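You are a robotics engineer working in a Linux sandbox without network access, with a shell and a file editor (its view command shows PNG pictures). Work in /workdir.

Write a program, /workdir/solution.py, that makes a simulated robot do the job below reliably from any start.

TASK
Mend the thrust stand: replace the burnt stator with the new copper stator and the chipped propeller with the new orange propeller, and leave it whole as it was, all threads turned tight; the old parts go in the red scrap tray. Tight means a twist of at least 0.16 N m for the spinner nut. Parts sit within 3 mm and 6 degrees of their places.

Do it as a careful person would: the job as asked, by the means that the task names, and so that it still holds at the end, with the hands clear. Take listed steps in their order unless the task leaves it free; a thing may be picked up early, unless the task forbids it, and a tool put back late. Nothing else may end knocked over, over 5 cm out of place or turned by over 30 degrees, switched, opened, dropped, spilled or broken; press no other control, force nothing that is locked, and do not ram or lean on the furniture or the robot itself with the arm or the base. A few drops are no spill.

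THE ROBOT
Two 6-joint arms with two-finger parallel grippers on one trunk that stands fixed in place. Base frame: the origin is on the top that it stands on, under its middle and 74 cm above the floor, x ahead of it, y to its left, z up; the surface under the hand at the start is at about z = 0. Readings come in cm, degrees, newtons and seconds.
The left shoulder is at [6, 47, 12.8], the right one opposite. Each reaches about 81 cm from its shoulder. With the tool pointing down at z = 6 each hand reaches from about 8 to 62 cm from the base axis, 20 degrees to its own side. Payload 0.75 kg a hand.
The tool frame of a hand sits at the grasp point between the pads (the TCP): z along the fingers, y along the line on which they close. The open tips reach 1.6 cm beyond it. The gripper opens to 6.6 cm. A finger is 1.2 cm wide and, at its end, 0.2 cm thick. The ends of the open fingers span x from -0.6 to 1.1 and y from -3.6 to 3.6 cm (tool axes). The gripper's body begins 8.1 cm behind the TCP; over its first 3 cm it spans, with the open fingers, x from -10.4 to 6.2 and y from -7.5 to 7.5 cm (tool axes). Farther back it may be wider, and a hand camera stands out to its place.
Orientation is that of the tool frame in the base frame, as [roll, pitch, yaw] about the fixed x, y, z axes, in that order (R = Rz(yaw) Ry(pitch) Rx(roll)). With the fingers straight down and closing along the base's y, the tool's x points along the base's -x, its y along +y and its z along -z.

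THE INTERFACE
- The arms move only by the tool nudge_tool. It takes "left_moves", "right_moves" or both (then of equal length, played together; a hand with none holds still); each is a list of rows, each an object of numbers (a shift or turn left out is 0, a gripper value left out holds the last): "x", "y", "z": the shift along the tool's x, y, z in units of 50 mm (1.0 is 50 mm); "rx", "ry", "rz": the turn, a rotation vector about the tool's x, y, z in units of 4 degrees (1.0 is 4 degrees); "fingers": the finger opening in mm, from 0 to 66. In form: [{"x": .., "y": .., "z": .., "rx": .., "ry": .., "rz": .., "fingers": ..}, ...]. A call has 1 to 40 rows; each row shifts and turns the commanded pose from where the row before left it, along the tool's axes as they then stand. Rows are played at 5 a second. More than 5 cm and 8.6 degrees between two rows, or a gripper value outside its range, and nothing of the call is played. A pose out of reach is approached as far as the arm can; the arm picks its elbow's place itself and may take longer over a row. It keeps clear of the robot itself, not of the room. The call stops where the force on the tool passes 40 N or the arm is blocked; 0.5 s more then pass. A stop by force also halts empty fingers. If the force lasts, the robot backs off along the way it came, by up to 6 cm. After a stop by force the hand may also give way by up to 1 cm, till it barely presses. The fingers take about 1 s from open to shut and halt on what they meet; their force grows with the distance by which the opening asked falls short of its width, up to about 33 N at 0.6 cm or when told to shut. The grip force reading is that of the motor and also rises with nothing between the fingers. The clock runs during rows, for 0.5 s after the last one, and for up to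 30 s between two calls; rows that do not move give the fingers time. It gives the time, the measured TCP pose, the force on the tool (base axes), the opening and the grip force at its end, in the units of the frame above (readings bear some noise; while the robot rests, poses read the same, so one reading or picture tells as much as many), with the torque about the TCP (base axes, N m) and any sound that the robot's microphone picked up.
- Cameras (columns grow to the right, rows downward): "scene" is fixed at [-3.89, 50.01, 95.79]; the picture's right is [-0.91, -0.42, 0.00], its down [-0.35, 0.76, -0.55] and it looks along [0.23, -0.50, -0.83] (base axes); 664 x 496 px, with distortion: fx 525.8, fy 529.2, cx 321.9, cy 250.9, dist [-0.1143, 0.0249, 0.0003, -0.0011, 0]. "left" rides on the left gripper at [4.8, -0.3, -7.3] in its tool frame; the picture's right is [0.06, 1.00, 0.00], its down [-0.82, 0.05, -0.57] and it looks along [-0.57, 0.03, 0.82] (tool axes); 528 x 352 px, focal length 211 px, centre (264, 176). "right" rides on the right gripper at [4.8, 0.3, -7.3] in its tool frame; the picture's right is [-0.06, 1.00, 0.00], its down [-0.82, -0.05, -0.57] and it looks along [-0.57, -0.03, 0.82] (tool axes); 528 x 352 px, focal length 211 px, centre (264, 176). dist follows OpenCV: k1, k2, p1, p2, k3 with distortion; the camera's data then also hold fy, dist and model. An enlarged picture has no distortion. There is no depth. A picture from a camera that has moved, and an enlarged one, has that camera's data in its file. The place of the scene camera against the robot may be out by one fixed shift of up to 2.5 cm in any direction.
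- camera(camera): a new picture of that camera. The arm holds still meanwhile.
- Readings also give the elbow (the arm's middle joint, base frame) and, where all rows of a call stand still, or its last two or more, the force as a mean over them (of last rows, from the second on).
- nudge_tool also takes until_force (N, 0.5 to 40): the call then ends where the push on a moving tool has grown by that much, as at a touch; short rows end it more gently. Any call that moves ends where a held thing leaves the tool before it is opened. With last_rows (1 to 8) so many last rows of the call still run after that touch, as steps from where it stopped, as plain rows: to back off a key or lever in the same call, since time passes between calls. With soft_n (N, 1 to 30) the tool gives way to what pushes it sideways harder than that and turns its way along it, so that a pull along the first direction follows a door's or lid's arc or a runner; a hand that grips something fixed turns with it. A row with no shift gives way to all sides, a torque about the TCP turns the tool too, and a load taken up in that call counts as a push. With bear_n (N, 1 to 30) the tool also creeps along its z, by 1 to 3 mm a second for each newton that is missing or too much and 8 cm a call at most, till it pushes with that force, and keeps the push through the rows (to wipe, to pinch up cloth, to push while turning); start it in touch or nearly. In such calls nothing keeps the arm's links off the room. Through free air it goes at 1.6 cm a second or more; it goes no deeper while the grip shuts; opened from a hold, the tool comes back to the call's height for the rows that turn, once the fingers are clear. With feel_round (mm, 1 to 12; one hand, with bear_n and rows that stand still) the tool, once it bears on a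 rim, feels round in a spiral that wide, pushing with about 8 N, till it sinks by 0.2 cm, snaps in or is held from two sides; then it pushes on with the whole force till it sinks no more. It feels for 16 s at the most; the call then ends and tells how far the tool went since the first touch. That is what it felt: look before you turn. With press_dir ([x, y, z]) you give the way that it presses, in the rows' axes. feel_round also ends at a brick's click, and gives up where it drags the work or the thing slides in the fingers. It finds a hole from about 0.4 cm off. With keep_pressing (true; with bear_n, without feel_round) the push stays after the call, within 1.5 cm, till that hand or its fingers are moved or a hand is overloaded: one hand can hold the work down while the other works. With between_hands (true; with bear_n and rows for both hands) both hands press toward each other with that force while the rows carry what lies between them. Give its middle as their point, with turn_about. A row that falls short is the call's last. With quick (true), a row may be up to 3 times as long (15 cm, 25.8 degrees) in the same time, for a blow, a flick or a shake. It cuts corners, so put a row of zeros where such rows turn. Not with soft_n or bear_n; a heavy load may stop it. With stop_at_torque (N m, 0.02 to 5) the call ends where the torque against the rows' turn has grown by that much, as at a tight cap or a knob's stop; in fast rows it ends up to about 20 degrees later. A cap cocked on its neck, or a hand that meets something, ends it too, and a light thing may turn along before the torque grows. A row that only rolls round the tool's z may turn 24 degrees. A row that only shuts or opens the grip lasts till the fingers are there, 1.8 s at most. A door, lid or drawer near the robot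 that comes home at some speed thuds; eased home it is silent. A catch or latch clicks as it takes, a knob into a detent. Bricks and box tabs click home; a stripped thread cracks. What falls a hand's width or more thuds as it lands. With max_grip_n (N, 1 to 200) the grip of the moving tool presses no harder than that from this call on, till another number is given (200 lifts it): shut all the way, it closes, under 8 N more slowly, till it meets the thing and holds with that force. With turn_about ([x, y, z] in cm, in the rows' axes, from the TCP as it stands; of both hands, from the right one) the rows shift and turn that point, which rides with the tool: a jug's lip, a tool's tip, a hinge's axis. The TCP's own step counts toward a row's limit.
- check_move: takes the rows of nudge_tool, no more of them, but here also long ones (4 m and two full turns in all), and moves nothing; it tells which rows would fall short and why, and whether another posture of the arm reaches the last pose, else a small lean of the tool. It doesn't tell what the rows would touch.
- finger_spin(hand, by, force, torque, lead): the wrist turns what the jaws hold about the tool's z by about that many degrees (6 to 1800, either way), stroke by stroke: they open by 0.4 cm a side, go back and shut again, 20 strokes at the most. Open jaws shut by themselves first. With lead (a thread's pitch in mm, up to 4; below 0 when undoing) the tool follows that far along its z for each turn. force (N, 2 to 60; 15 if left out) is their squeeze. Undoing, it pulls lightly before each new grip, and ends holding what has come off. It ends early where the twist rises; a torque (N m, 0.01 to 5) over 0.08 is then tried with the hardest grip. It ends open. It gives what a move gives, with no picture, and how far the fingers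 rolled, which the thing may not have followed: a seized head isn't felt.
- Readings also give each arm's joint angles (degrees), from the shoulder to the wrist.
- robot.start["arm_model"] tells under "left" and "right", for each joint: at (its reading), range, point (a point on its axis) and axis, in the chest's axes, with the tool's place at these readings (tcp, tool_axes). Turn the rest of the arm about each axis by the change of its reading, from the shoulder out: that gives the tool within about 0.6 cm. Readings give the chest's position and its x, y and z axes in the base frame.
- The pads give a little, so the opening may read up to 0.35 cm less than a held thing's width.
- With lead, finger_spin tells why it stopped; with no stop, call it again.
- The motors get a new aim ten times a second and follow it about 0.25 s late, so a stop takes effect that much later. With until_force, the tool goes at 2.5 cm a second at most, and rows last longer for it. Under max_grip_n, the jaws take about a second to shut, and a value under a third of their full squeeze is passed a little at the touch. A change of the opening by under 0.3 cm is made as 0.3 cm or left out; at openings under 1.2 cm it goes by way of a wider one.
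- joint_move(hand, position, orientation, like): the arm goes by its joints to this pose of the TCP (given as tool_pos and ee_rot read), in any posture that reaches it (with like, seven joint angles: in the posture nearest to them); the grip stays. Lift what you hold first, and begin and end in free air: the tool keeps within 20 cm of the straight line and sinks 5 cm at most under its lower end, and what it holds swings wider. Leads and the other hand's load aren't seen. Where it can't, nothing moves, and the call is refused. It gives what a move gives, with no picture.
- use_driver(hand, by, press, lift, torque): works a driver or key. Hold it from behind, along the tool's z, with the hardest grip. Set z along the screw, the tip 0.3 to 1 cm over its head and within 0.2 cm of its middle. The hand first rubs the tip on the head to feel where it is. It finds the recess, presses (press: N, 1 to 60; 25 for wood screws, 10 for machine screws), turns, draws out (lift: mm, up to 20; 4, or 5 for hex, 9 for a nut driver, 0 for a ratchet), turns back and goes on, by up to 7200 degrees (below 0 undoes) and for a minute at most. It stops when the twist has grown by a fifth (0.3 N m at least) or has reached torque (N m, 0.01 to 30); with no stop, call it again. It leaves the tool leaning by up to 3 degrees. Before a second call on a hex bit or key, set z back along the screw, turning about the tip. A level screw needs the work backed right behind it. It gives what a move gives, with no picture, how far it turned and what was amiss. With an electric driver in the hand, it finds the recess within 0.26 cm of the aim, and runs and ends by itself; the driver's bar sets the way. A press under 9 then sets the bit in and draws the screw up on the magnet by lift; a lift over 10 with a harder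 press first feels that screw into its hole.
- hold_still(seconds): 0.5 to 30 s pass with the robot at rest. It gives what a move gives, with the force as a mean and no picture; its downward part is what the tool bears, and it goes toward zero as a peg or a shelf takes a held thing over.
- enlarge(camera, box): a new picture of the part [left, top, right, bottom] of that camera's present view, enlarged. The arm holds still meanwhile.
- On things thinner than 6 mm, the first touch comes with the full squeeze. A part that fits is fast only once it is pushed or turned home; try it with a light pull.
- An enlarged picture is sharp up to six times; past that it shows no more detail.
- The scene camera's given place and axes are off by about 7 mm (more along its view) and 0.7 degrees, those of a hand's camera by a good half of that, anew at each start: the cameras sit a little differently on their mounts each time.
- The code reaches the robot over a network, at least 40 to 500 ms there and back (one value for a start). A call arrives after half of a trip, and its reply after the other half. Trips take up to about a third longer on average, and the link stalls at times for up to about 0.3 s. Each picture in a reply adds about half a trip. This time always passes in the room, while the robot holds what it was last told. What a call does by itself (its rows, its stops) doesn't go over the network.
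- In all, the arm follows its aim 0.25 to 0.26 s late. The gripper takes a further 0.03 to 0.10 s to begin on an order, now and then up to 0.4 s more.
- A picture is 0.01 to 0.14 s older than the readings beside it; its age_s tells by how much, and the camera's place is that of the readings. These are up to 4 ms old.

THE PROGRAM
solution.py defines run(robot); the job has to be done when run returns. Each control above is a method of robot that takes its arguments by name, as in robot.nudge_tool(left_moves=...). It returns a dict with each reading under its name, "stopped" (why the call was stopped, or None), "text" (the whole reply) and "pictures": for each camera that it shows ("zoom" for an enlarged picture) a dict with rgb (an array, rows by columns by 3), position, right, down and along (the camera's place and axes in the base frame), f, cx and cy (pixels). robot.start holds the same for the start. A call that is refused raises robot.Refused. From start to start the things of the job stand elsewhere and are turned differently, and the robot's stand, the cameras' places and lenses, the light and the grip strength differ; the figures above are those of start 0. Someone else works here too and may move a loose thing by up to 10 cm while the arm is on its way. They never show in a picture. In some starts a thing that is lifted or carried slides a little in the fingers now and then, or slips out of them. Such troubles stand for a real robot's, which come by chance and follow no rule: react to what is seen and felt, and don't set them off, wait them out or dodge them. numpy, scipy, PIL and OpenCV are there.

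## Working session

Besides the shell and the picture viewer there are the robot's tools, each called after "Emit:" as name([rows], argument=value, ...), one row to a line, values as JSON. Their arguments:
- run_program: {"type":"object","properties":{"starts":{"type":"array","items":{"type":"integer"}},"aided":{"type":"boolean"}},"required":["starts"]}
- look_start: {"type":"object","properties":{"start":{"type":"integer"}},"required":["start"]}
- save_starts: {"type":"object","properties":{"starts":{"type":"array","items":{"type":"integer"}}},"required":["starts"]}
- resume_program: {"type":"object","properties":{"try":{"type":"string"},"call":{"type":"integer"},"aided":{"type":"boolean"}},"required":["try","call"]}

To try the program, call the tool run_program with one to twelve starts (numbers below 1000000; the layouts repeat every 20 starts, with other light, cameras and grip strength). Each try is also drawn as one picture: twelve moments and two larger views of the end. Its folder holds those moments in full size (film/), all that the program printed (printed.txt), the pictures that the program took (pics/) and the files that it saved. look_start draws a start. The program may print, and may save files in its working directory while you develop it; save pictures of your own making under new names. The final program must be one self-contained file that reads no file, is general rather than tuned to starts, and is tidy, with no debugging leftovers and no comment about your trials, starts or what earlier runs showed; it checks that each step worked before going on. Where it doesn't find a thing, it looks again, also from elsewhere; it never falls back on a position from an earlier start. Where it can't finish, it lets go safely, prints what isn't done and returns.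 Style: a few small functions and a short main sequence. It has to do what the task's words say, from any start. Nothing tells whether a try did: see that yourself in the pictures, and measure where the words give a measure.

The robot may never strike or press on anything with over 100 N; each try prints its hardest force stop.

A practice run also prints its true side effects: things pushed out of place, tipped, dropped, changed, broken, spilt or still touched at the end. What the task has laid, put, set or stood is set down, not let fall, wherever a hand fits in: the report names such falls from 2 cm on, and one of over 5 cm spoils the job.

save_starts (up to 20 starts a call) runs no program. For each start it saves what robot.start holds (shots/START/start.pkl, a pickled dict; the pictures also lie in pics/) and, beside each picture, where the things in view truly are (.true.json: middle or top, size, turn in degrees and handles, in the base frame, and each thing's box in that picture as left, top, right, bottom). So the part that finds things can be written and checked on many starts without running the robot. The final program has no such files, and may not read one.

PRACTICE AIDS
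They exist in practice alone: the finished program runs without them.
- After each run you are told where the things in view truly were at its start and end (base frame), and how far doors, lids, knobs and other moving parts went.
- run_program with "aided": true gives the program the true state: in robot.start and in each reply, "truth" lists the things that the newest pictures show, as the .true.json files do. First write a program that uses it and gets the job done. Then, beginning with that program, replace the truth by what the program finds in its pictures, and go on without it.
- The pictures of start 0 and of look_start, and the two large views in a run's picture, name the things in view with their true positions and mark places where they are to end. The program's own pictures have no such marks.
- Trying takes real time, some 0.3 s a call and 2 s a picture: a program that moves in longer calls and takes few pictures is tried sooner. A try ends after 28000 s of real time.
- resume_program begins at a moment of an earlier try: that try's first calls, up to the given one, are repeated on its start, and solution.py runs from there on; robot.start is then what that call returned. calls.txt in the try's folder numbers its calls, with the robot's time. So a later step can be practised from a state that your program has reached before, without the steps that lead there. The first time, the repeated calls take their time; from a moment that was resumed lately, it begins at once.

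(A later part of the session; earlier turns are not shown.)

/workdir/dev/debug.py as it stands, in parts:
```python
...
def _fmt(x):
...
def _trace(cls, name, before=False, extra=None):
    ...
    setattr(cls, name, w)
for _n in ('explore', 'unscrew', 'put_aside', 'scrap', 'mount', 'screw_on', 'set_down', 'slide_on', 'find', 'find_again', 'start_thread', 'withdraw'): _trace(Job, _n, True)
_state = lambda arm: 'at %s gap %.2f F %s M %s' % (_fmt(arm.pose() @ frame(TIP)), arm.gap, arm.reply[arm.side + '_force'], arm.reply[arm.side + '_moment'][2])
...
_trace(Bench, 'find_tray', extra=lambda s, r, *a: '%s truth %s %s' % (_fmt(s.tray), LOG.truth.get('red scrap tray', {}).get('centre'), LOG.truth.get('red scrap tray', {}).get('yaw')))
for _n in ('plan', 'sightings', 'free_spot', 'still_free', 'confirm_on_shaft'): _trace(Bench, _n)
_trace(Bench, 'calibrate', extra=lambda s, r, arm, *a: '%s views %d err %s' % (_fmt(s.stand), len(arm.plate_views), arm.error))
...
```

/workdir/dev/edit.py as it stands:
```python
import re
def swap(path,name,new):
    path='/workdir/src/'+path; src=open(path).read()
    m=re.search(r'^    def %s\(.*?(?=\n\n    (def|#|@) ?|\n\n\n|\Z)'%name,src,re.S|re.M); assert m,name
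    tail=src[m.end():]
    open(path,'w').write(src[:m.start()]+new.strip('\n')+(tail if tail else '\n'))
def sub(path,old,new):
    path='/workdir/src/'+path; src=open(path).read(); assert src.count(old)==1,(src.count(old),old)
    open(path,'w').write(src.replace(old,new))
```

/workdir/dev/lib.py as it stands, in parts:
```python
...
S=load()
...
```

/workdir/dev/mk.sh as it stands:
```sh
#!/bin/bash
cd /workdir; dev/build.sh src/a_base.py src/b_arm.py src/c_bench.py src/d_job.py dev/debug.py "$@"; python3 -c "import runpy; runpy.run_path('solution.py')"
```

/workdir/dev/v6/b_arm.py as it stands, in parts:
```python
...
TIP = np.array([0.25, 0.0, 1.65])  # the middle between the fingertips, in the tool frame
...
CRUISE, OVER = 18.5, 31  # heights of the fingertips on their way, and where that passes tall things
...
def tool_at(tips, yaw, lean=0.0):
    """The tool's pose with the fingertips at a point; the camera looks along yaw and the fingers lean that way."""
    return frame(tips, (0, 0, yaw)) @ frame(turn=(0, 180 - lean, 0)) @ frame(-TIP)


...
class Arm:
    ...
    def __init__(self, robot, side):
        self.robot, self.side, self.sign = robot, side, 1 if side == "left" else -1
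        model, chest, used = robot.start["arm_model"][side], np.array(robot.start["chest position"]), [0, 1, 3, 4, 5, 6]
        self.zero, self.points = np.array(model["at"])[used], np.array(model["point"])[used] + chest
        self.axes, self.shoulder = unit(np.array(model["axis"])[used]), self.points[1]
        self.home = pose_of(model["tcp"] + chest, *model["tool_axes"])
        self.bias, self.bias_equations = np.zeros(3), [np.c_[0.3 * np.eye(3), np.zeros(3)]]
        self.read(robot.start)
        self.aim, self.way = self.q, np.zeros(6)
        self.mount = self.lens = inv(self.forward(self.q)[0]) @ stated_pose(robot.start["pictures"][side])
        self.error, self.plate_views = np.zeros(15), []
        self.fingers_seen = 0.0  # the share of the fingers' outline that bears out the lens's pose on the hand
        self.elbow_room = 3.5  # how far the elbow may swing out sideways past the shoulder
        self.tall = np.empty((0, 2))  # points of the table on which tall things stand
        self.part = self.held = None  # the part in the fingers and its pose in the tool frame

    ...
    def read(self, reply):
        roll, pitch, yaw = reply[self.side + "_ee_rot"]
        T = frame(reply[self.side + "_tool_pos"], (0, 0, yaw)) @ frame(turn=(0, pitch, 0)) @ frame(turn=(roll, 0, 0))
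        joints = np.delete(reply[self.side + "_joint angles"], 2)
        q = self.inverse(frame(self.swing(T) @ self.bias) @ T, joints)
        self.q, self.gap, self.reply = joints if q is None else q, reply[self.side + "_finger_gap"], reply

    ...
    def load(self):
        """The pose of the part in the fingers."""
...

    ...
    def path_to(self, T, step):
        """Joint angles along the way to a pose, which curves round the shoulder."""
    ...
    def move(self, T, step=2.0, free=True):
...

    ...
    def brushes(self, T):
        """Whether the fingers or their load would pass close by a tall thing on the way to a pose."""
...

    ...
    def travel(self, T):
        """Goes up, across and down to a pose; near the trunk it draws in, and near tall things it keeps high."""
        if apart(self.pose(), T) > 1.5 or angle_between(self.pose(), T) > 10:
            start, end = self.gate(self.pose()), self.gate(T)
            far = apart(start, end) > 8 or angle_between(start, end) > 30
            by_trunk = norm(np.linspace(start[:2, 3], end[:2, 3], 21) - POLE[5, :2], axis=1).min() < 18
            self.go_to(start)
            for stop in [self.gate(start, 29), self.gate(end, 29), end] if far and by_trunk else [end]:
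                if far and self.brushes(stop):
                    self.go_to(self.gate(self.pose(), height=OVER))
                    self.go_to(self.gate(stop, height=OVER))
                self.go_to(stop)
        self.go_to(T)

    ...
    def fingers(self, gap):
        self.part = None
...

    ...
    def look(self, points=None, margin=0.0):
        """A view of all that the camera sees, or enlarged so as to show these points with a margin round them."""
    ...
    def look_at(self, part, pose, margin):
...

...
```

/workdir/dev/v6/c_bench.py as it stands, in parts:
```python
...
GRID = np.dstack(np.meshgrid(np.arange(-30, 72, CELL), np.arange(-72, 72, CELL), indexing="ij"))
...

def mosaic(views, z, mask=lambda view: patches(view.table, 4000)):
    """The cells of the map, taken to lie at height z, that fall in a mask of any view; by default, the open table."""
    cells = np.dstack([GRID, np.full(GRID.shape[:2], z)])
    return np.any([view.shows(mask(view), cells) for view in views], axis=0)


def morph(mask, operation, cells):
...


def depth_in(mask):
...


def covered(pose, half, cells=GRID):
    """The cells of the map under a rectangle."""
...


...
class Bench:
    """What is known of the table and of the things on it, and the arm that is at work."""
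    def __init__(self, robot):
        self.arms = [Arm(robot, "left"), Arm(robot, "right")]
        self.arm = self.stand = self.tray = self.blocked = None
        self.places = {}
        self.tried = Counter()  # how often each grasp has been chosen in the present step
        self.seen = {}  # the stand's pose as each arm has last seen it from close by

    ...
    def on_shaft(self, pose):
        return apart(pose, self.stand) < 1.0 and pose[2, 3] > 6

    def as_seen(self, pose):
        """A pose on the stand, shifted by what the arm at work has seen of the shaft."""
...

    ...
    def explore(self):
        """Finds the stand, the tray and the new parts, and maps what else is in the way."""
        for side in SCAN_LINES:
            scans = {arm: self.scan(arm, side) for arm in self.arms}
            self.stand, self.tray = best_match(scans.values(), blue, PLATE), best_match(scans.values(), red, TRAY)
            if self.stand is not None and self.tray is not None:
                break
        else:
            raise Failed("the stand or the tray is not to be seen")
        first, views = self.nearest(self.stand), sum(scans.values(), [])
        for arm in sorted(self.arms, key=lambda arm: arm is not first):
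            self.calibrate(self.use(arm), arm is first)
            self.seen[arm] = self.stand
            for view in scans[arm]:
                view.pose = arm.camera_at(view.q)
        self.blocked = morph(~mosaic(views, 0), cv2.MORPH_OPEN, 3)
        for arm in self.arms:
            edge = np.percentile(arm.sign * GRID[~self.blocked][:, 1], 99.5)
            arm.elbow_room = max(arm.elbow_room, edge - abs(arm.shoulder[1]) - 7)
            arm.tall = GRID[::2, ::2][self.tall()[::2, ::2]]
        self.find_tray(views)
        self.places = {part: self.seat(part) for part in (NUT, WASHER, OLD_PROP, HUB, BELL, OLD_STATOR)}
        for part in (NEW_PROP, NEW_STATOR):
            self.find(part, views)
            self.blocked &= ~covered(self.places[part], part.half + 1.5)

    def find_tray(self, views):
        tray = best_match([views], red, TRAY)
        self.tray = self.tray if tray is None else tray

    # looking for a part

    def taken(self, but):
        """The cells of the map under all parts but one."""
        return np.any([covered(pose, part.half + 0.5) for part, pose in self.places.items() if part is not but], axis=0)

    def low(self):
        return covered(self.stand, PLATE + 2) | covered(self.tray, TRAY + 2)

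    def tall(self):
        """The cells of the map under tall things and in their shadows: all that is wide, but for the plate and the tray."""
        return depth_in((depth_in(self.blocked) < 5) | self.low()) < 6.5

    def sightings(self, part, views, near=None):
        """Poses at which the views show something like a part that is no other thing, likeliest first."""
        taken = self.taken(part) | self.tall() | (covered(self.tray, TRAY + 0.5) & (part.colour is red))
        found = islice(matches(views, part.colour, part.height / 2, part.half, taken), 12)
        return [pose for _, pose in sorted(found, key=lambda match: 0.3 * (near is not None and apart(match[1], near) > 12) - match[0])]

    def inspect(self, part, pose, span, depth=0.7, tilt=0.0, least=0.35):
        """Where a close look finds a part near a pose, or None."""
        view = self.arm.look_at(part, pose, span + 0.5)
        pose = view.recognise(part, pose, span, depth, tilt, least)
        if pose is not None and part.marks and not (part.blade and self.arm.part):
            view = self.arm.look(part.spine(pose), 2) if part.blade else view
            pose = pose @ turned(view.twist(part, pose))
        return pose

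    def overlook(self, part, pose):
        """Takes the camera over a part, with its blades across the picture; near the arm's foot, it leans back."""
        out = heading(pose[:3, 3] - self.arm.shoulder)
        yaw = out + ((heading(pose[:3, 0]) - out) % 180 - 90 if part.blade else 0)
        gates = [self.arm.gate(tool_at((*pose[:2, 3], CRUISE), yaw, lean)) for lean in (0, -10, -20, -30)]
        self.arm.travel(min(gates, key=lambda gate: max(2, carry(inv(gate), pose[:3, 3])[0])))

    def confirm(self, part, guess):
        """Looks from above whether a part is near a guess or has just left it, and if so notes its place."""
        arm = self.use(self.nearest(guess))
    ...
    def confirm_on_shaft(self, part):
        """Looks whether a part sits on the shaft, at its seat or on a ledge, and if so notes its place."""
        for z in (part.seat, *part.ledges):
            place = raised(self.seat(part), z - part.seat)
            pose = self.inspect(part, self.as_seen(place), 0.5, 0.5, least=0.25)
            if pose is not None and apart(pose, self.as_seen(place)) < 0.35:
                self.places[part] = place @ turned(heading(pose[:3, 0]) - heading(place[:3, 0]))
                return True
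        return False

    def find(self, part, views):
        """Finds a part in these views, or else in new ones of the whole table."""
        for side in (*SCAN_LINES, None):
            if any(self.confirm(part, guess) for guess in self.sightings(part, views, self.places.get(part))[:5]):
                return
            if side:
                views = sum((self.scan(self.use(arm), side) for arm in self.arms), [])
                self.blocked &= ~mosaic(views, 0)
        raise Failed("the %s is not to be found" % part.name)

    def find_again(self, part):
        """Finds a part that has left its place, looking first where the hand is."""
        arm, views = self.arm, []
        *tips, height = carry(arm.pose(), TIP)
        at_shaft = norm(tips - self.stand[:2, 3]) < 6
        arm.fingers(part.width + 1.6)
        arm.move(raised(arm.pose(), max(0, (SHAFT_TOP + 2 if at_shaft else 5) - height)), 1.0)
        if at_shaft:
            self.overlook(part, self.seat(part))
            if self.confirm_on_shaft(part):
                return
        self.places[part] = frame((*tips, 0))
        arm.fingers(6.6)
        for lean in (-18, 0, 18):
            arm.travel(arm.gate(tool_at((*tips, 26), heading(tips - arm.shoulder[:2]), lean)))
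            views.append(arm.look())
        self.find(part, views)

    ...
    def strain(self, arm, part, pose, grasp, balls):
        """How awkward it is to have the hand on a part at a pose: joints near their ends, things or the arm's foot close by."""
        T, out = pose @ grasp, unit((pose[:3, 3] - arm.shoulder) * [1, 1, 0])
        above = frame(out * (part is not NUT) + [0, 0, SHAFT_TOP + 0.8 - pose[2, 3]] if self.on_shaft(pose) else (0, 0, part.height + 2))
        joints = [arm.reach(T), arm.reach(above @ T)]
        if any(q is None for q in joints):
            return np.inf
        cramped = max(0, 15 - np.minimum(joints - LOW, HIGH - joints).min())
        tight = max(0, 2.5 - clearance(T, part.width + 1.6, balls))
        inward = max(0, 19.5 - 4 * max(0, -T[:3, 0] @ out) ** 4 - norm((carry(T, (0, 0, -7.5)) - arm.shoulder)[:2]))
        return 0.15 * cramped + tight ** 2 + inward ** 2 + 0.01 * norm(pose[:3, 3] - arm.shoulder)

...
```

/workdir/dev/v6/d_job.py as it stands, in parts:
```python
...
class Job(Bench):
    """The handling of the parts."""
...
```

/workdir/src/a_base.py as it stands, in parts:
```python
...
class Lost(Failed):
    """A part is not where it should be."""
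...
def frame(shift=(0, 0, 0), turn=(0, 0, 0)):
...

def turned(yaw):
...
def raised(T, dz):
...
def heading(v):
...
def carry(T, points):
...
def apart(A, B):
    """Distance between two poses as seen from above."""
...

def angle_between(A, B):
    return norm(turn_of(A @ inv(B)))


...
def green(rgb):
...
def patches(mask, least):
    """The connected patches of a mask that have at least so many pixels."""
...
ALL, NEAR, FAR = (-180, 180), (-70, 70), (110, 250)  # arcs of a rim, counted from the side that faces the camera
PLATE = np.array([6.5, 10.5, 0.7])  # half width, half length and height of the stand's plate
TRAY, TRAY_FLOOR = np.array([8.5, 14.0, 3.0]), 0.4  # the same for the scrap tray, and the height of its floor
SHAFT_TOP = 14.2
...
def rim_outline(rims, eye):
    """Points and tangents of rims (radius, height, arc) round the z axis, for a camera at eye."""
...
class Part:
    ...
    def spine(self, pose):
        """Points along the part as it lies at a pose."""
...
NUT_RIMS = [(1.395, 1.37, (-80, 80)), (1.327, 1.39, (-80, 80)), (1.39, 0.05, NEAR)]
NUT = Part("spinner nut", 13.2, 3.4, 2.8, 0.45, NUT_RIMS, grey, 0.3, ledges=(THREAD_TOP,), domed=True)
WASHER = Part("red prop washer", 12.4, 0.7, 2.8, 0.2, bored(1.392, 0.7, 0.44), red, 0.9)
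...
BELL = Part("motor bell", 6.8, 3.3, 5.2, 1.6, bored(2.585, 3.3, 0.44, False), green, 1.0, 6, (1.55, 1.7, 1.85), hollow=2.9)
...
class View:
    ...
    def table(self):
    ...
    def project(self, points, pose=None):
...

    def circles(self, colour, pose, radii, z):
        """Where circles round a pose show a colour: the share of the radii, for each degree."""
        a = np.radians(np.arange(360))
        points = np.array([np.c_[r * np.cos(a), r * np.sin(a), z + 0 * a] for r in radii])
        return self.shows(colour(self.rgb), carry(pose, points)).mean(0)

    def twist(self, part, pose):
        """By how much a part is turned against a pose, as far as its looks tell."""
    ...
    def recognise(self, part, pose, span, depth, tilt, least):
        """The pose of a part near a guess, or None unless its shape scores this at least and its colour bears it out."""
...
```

View /tmp/m.png

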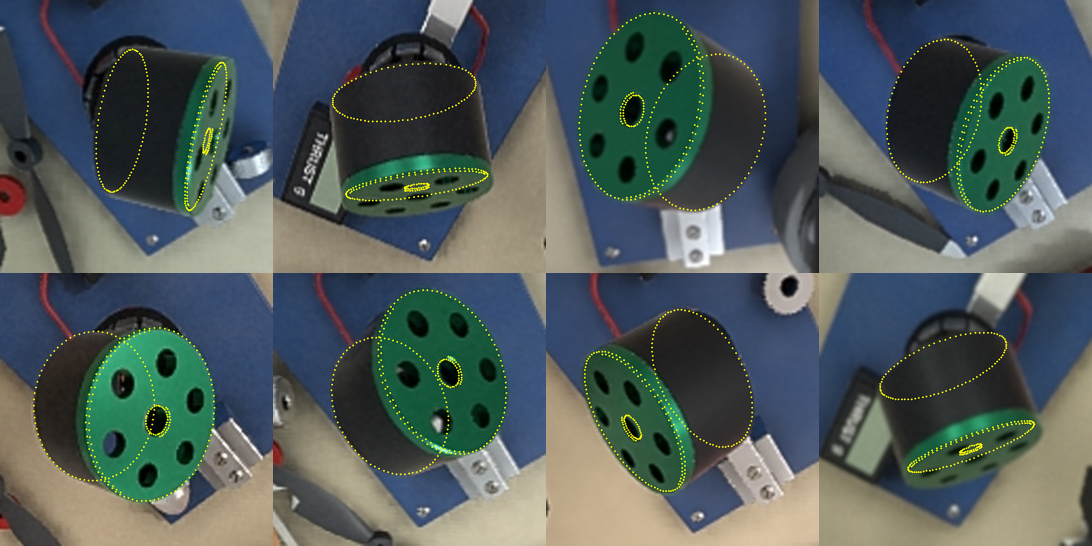

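```bash
cd /workdir && python3 - <<'E'
import sys; sys.path.insert(0,'dev')
from edit import sub,swap
sub('a_base.py','''def angle_between(A, B):''','''def upright(T):
    return T[2, 2] > 0.95


def angle_between(A, B):''')
sub('a_base.py','''    def circles(self, colour''','''    def hull_misfit(self, pixels, points):
        """By how many cm the convex outline of points of the room misses that of some pixels, all round."""
        ways = np.array([np.cos(np.radians(np.arange(0, 360, 10))), np.sin(np.radians(np.arange(0, 360, 10)))])
        return ((self.project(points) @ ways).max(0) - (pixels @ ways).max(0)) * norm(points[0] - self.pose[:3, 3]) / self.f

    def circles(self, colour''')
sub('c_bench.py','''def mosaic(views, z, mask=lambda view: patches(view.table, 4000)):''','''def open_table(view):
    return patches(view.table, max(4000, view.table.sum() / 5))


def mosaic(views, z, mask=open_table):''')
sub('c_bench.py','''that fall in a mask of any view; by default, the open table."""''','''that fall in a mask of any view."""''')
sub('c_bench.py','''self.arm = self.stand = self.tray = self.blocked = None
''','''self.arm = self.stand = self.tray = None
        self.blocked = self.tall = None  # the cells of the map under things, and those under or behind tall ones
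''')
sub('c_bench.py','''< 1.0 and pose[2, 3] > 6''','''< 1.0 and pose[2, 3] > 6 and upright(pose)''')
sub('c_bench.py','''        self.blocked = morph(~mosaic(views, 0), cv2.MORPH_OPEN, 3)
        for arm in self.arms:
            edge = np.percentile(arm.sign * GRID[~self.blocked][:, 1], 99.5)
            arm.elbow_room = max(arm.elbow_room, edge - abs(arm.shoulder[1]) - 7)
            arm.tall = GRID[::2, ::2][self.tall()[::2, ::2]]
        self.find_tray(views)
''','''        self.find_tray(views)
        self.draw_map(views)
''')
sub('c_bench.py','''    # looking for a part
''','''    def low(self):
        return covered(self.stand, PLATE + 2) | covered(self.tray, TRAY + 2)

    def draw_map(self, views):
        """Notes where the table is not free. All that is wide counts as tall, but for the plate and the tray."""
        self.blocked = morph(~mosaic(views, 0), cv2.MORPH_OPEN, 3)
        self.tall = depth_in((depth_in(self.blocked) < 5) | self.low()) < 6.5
        for arm in self.arms:
            edge = np.percentile(arm.sign * GRID[~self.blocked][:, 1], 99.5)
            arm.elbow_room = max(arm.elbow_room, edge - abs(arm.shoulder[1]) - 7)
            arm.tall = GRID[::2, ::2][self.tall[::2, ::2]]

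    # looking for a part
''')
sub('c_bench.py','''    def low(self):
        return covered(self.stand, PLATE + 2) | covered(self.tray, TRAY + 2)

    def tall(self):
        """The cells of the map under tall things and in their shadows: all that is wide, but for the plate and the tray."""
        return depth_in((depth_in(self.blocked) < 5) | self.low()) < 6.5

''','')
s=open('src/c_bench.py').read().replace('self.tall()','self.tall'); open('src/c_bench.py','w').write(s)
swap('c_bench.py','inspect','''    def inspect(self, part, pose, span, depth=0.7, tilt=0.0, least=0.35):
        """Where a close look finds a part near a pose, or None."""
        view = self.arm.look_at(part, pose, span + 0.5)
        pose = view.recognise(part, pose, span, depth, tilt if upright(pose) else 4.0, least)
        if pose is not None and upright(pose) and part.marks and not (part.blade and self.arm.part):
            view = self.arm.look(part.spine(pose), 2) if part.blade else view
            pose = pose @ turned(view.twist(part, pose))
        return pose
''')
swap('c_bench.py','overlook','''    def overlook(self, part, pose):
        """Takes the camera over a part, with its blades across the picture; near the arm's foot, it leans back."""
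        arm, out = self.arm, heading(pose[:3, 3] - self.arm.shoulder)
        yaw = out + ((heading(pose[:3, 0]) - out) % 180 - 90 if part.blade else 0)
        gates = [arm.gate(tool_at((*pose[:2, 3], CRUISE), yaw, lean)) for lean in (0, -10, -20, -30)]
        gate = min(gates, key=lambda gate: max(2, carry(inv(gate), pose[:3, 3])[0]))
        high = arm.gate(gate, height=OVER)
        arm.travel(high if arm.brushes([high, gate]) else gate)
''')
sub('c_bench.py','''apart(pose, self.as_seen(place)) < 0.35:''','''(abs(pose - self.as_seen(place))[:3, 3] < [0.3, 0.3, 0.6]).all():''')
sub('c_bench.py','''    def find(self, part, views):''','''    def confirm_hanging(self):
        """Looks whether the bell hangs askew on the shaft's tip, by the outline of its cap, and if so notes its place."""
        middle = raised(self.as_seen(self.stand), SHAFT_TOP - 2)
        view = self.arm.look([middle[:3, 3]], 5)
        pixels, cap = np.argwhere(patches(green(view.rgb), 1000))[:, ::-1], rim_outline(BELL_CAP, np.ones(3))[0]
        if len(pixels) == 0:
            return False
        posed = lambda x: middle @ frame(x[:3], (0, 0, x[3])) @ frame(turn=(0, x[4], 0)) @ frame((0, 0, -BELL.height / 2))
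        misfit = lambda x: np.r_[20 * view.hull_misfit(pixels, carry(posed(x), cap)), x[:3] * [1, 1, 5]]
        fits = [least_squares(misfit, [0, 0, 0, yaw, 50], loss="soft_l1") for yaw in range(0, 360, 60)]
        best = min(fits, key=lambda fit: fit.cost)
        hanging = best.cost < 80 and norm(best.x[:3]) < 2.5
        if hanging:
            self.places[BELL] = posed(best.x)
        return hanging

    def find(self, part, views):''')
sub('c_bench.py','''            if self.confirm_on_shaft(part):
                return''','''            if self.confirm_on_shaft(part) or (part is BELL and self.confirm_hanging()):
                return''')
sub('c_bench.py','''tool_at((*tips, 26), heading''','''tool_at((*tips, OVER - 2), heading''')
sub('c_bench.py','''        return 0.15 * cramped + tight ** 2 + inward ** 2 + ''','''        return 0.15 * cramped + tight ** 2 + inward ** 2 + 100 * T[2, 1] ** 2 + ''')
sub('a_base.py','''NUT = Part(''','''BELL_CAP = [(2.585, 3.27, ALL), (2.585, 2.85, ALL)]
NUT = Part(''')
swap('b_arm.py','brushes','''    def brushes(self, poses):
        """Whether the fingers or their load would come close to a tall thing at any of these poses or between them."""
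        points = np.vstack([TIP, (0, -4, -6), (0, 4, -6), *(self.part.spine(self.held) if self.part else [])])
        swept = np.array([carry(T, points) for T in poses])
        swept = np.linspace(swept[:-1], swept[1:], 8).reshape(-1, 3)
        return cdist(swept[swept[:, 2] < OVER - 2, :2], self.tall).min(initial=np.inf) < 4
''')
sub('b_arm.py','''if far and self.brushes(stop):''','''if far and self.brushes([self.pose(q) for q in self.path_to(stop, 2.0)]):''')
E
cat > dev/drop2.py <<'E'


# ---- dev: emulated slip of the bell over the shaft ----
_trace(Bench, 'confirm_hanging', extra=lambda s, r: '%s truth %s' % (_fmt(s.places[BELL] @ frame((0, 0, 1.65))), LOG.truth.get('motor bell')))
_check, _n = Job.check_hold, [0]
def _check2(self):
    arm = self.arm; r = _check(self)
    if arm.part is BELL and arm.load()[2, 3] > 14 and apart(arm.load(), self.stand) < 6:
        _n[0] += 1; rng = np.random.default_rng(int(abs(self.stand[0, 3] * 1000)))
        if _n[0] == rng.choice([1, 1, 2]):
            a, d = rng.uniform(0, 6.28), rng.uniform(0.5, 1.4)
            arm.move(frame(np.r_[(self.as_seen(self.stand) - arm.load())[:2, 3] + [d * np.cos(a), d * np.sin(a)], 0.5]) @ arm.pose(), 1.0)
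            arm.fingers(6.6); raise Lost('emulated slip %d' % _n[0])
    return r
Job.check_hold = _check2
E
sed -i 's/^for _n in/for _nm in/; s/_trace(Job, _n, True)/_trace(Job, _nm, True)/; s/_trace(Bench, _n)/_trace(Bench, _nm)/' dev/debug.py
dev/mk.sh dev/drop2.py && cat > /tmp/b4.py <<'E'
import sys,time; sys.path.insert(0,'/workdir/dev')
from lib import *
import cv2,types
for s in range(12):
  for D in pickle.load(open('/workdir/runs/021_start%d/drops.pkl'%s,'rb')):
    if D['part'] not in ('motor bell','knurled drive hub'): continue
    v=view(D['views'][0]); c=v.project(S.carry(D['stand'],(0,0,12.2))); t0=time.time()
    K=3; v.rgb=np.clip(cv2.resize(cv2.getRectSubPix(v.rgb,(176,130),tuple(map(float,c))),None,fx=K,fy=K,interpolation=cv2.INTER_CUBIC),0,255); v.centre=(v.centre-c+[87.5,64.5]+.5)*K-.5; v.f*=K
    B=S.Bench.__new__(S.Bench); B.stand=D['stand']; B.arm=type('A',(),{'look':lambda *a:v})(); B.seen={B.arm:B.stand}; B.places={}
    costs=[]; ls=S.least_squares
    def l2(*a,**k):
        r=ls(*a,**k); costs.append((r.cost,r.x)); return r
    S.least_squares=l2; ok=B.confirm_hanging(); S.least_squares=ls
    print(s,D['part'][:5],ok,min(costs,key=lambda c:c[0]) if costs else '',D['truth']['centre'][2],D['truth']['tilt'],'%.1fs'%(time.time()-t0))
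E
python3 /tmp/b4.py
```

```text
0 knurl False (np.float64(35.10235667706605), array([ 0.3 , -0.04, -4.39, -7.98, -9.91])) 10.7 0 1.5s
0 motor False (np.float64(18.719001615674763), array([ -2.69,   2.51,   0.18, -41.38, 110.23])) 12.4 66 0.5s
1 knurl False (np.float64(20.140762630710142), array([-0.16,  0.02, -3.77, -6.81,  6.35])) 0.6 180 1.7s
1 motor False  1.7 180 0.0s
2 knurl False (np.float64(39.06652067111885), array([  0.19,  -0.75,  -3.36, 106.37,  39.9 ])) 10.7 180 1.2s
2 motor False (np.float64(22.95021758917013), array([  1.69,  -2.53,   0.28, 125.38, 122.74])) 12.0 51 0.4s
3 knurl False (np.float64(40.290000294853925), array([ -0.32,   0.22,  -3.59, 318.56,  11.52])) 10.7 0 1.5s
4 knurl False (np.float64(21.12165714971515), array([  0.03,   0.48,  -3.96, 258.47,  20.5 ])) 1.1 90 2.6s
4 motor True (np.float64(6.843366302337904), array([  0.4 ,  -0.27,  -0.45, 322.07,  49.15])) 12.0 51 2.0s
5 knurl False (np.float64(36.545771015014665), array([  0.46,  -0.17,  -4.3 , 157.35,  18.58])) 10.7 0 1.3s
5 motor True (np.float64(6.54817733900113), array([ -0.48,   0.28,  -0.56, 139.73,  48.69])) 12.1 51 1.1s
6 knurl False (np.float64(24.76461215111815), array([ -0.31,   0.19,  -3.52, -23.12,  10.83])) 1.6 0 1.9s
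6 motor False  1.7 180 0.0s
7 knurl False (np.float64(21.498446151621238), array([ -0.12,   0.08,  -3.74, -44.34,   8.03])) 11.2 90 2.3s
7 motor True (np.float64(11.954998237915918), array([  0.26,  -0.19,   0.78, 152.54,  39.61])) 13.1 39 1.2s
8 knurl False (np.float64(27.01233861560648), array([ -0.07,  -0.04,  -3.64, -10.75,   4.45])) 0.6 0 1.7s
8 motor False  2.2 13 0.0s
9 knurl False (np.float64(30.99633927221322), array([ -0.3 ,   0.04,  -3.83, 342.48,  14.41])) 10.7 0 1.3s
9 motor True (np.float64(4.653144826273932), array([ -0.52,  -0.12,  -0.43, 188.35,  49.53])) 12.1 51 1.4s
10 knurl False (np.float64(20.637010968047356), array([ -0.1 ,   0.09,  -3.85, -10.24,   4.67])) 1.6 0 1.4s
10 motor True (np.float64(10.914468842458241), array([  0.53,  -0.22,  -0.64, 346.75,  50.04])) 12.1 51 0.8s
11 knurl False (np.float64(34.34557806180829), array([ -0.31,   0.22,  -3.57, 308.33,   9.95])) 10.7 0 1.6s
11 motor True (np.float64(25.584490980577282), array([  0.33,  -0.44,  -1.47, 323.32,  58.21])) 12.0 51 0.4s
```

```bash
cd /workdir && python3 - <<'E'
import sys; sys.path.insert(0,'dev')
from edit import sub,swap
sub('c_bench.py','''x[:3] * [1, 1, 5]]
        fits = [least_squares(misfit, [0, 0, 0, yaw, 50], loss="soft_l1") for yaw in range(0, 360, 60)]
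        best = min(fits, key=lambda fit: fit.cost)
        hanging = best.cost < 80 and norm(best.x[:3]) < 2.5
        if hanging:
            self.places[BELL] = posed(best.x)
        return hanging
''','''5 * x[:3]]
        bounds = [-2, -2, -1.5, -90, 20], [2, 2, 1.5, 450, 80]
        fits = [least_squares(misfit, [0, 0, 0, yaw, 50], bounds=bounds, loss="soft_l1") for yaw in range(0, 360, 60)]
        best = min(fits, key=lambda fit: fit.cost)
        if best.cost < 50:
            self.places[BELL] = posed(best.x)
        return best.cost < 50
''')
E
dev/mk.sh dev/drop2.py && python3 /tmp/b4.py | sed 's/np.float64//; s/array//'
```

```text
0 knurl False ((109.46063477039826), ([ -0.15,   0.34,  -1.5 , 270.15,  51.54])) 10.7 0 1.8s
0 motor True ((24.620766272675997), ([ -0.7 ,   0.72,  -0.68, 138.37,  70.58])) 12.4 66 0.6s
1 knurl False ((87.88967276991063), ([  0.3 ,   0.25,  -1.5 , 219.8 ,  50.89])) 0.6 180 2.0s
1 motor False  1.7 180 0.0s
2 knurl False ((88.52691366924012), ([ -0.01,  -0.58,  -1.5 , 103.37,  54.7 ])) 10.7 180 1.5s
2 motor True ((27.26408694965393), ([  0.28,  -0.53,  -1.09, -54.68,  58.07])) 12.0 51 0.5s
3 knurl False ((86.96169784086028), ([  0.16,  -0.29,  -1.5 , 128.36,  53.8 ])) 10.7 0 1.6s
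4 knurl False ((102.70317421524256), ([  0.1 ,   0.43,  -1.5 , 259.46,  48.58])) 1.1 90 2.2s
4 motor True ((8.623444087509338), ([  0.4 ,  -0.27,  -0.45, -37.92,  49.18])) 12.0 51 1.4s
5 knurl False ((115.61721297811145), ([ -0.27,   0.41,  -1.5 , 278.24,  49.28])) 10.7 0 1.0s
5 motor True ((8.713128268333175), ([ -0.48,   0.28,  -0.55, 139.71,  48.75])) 12.1 51 0.8s
6 knurl False ((84.65967119045801), ([  0.27,  -0.19,  -1.5 , 134.37,  50.3 ])) 1.6 0 2.2s
6 motor False  1.7 180 0.0s
7 knurl False ((87.4244472588388), ([  0.34,   0.16,  -1.5 , 214.15,  50.94])) 11.2 90 1.5s
7 motor True ((12.933368942644755), ([  0.26,  -0.19,   0.78, 152.57,  39.55])) 13.1 39 1.0s
8 knurl False ((87.57024605501064), ([  0.39,   0.17,  -1.5 , 218.98,  49.05])) 0.6 0 1.5s
8 motor False  2.2 13 0.0s
9 knurl False ((97.17783250179377), ([  0.45,   0.03,  -1.5 , 207.57,  51.96])) 10.7 0 1.2s
9 motor True ((6.471062222633235), ([ -0.52,  -0.12,  -0.44, 188.38,  49.52])) 12.1 51 1.0s
10 knurl False ((89.4514064263482), ([  0.34,   0.28,  -1.5 , 223.63,  50.89])) 1.6 0 1.9s
10 motor True ((13.04623892068522), ([  0.52,  -0.22,  -0.63, 346.76,  50.12])) 12.1 51 0.8s
11 knurl False ((80.56867422657788), ([  0.06,  -0.34,  -1.5 , 120.83,  54.11])) 10.7 0 1.6s
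11 motor True ((27.750173754385955), ([  0.32,  -0.43,  -1.43, 323.29,  58.44])) 12.0 51 0.6s
```

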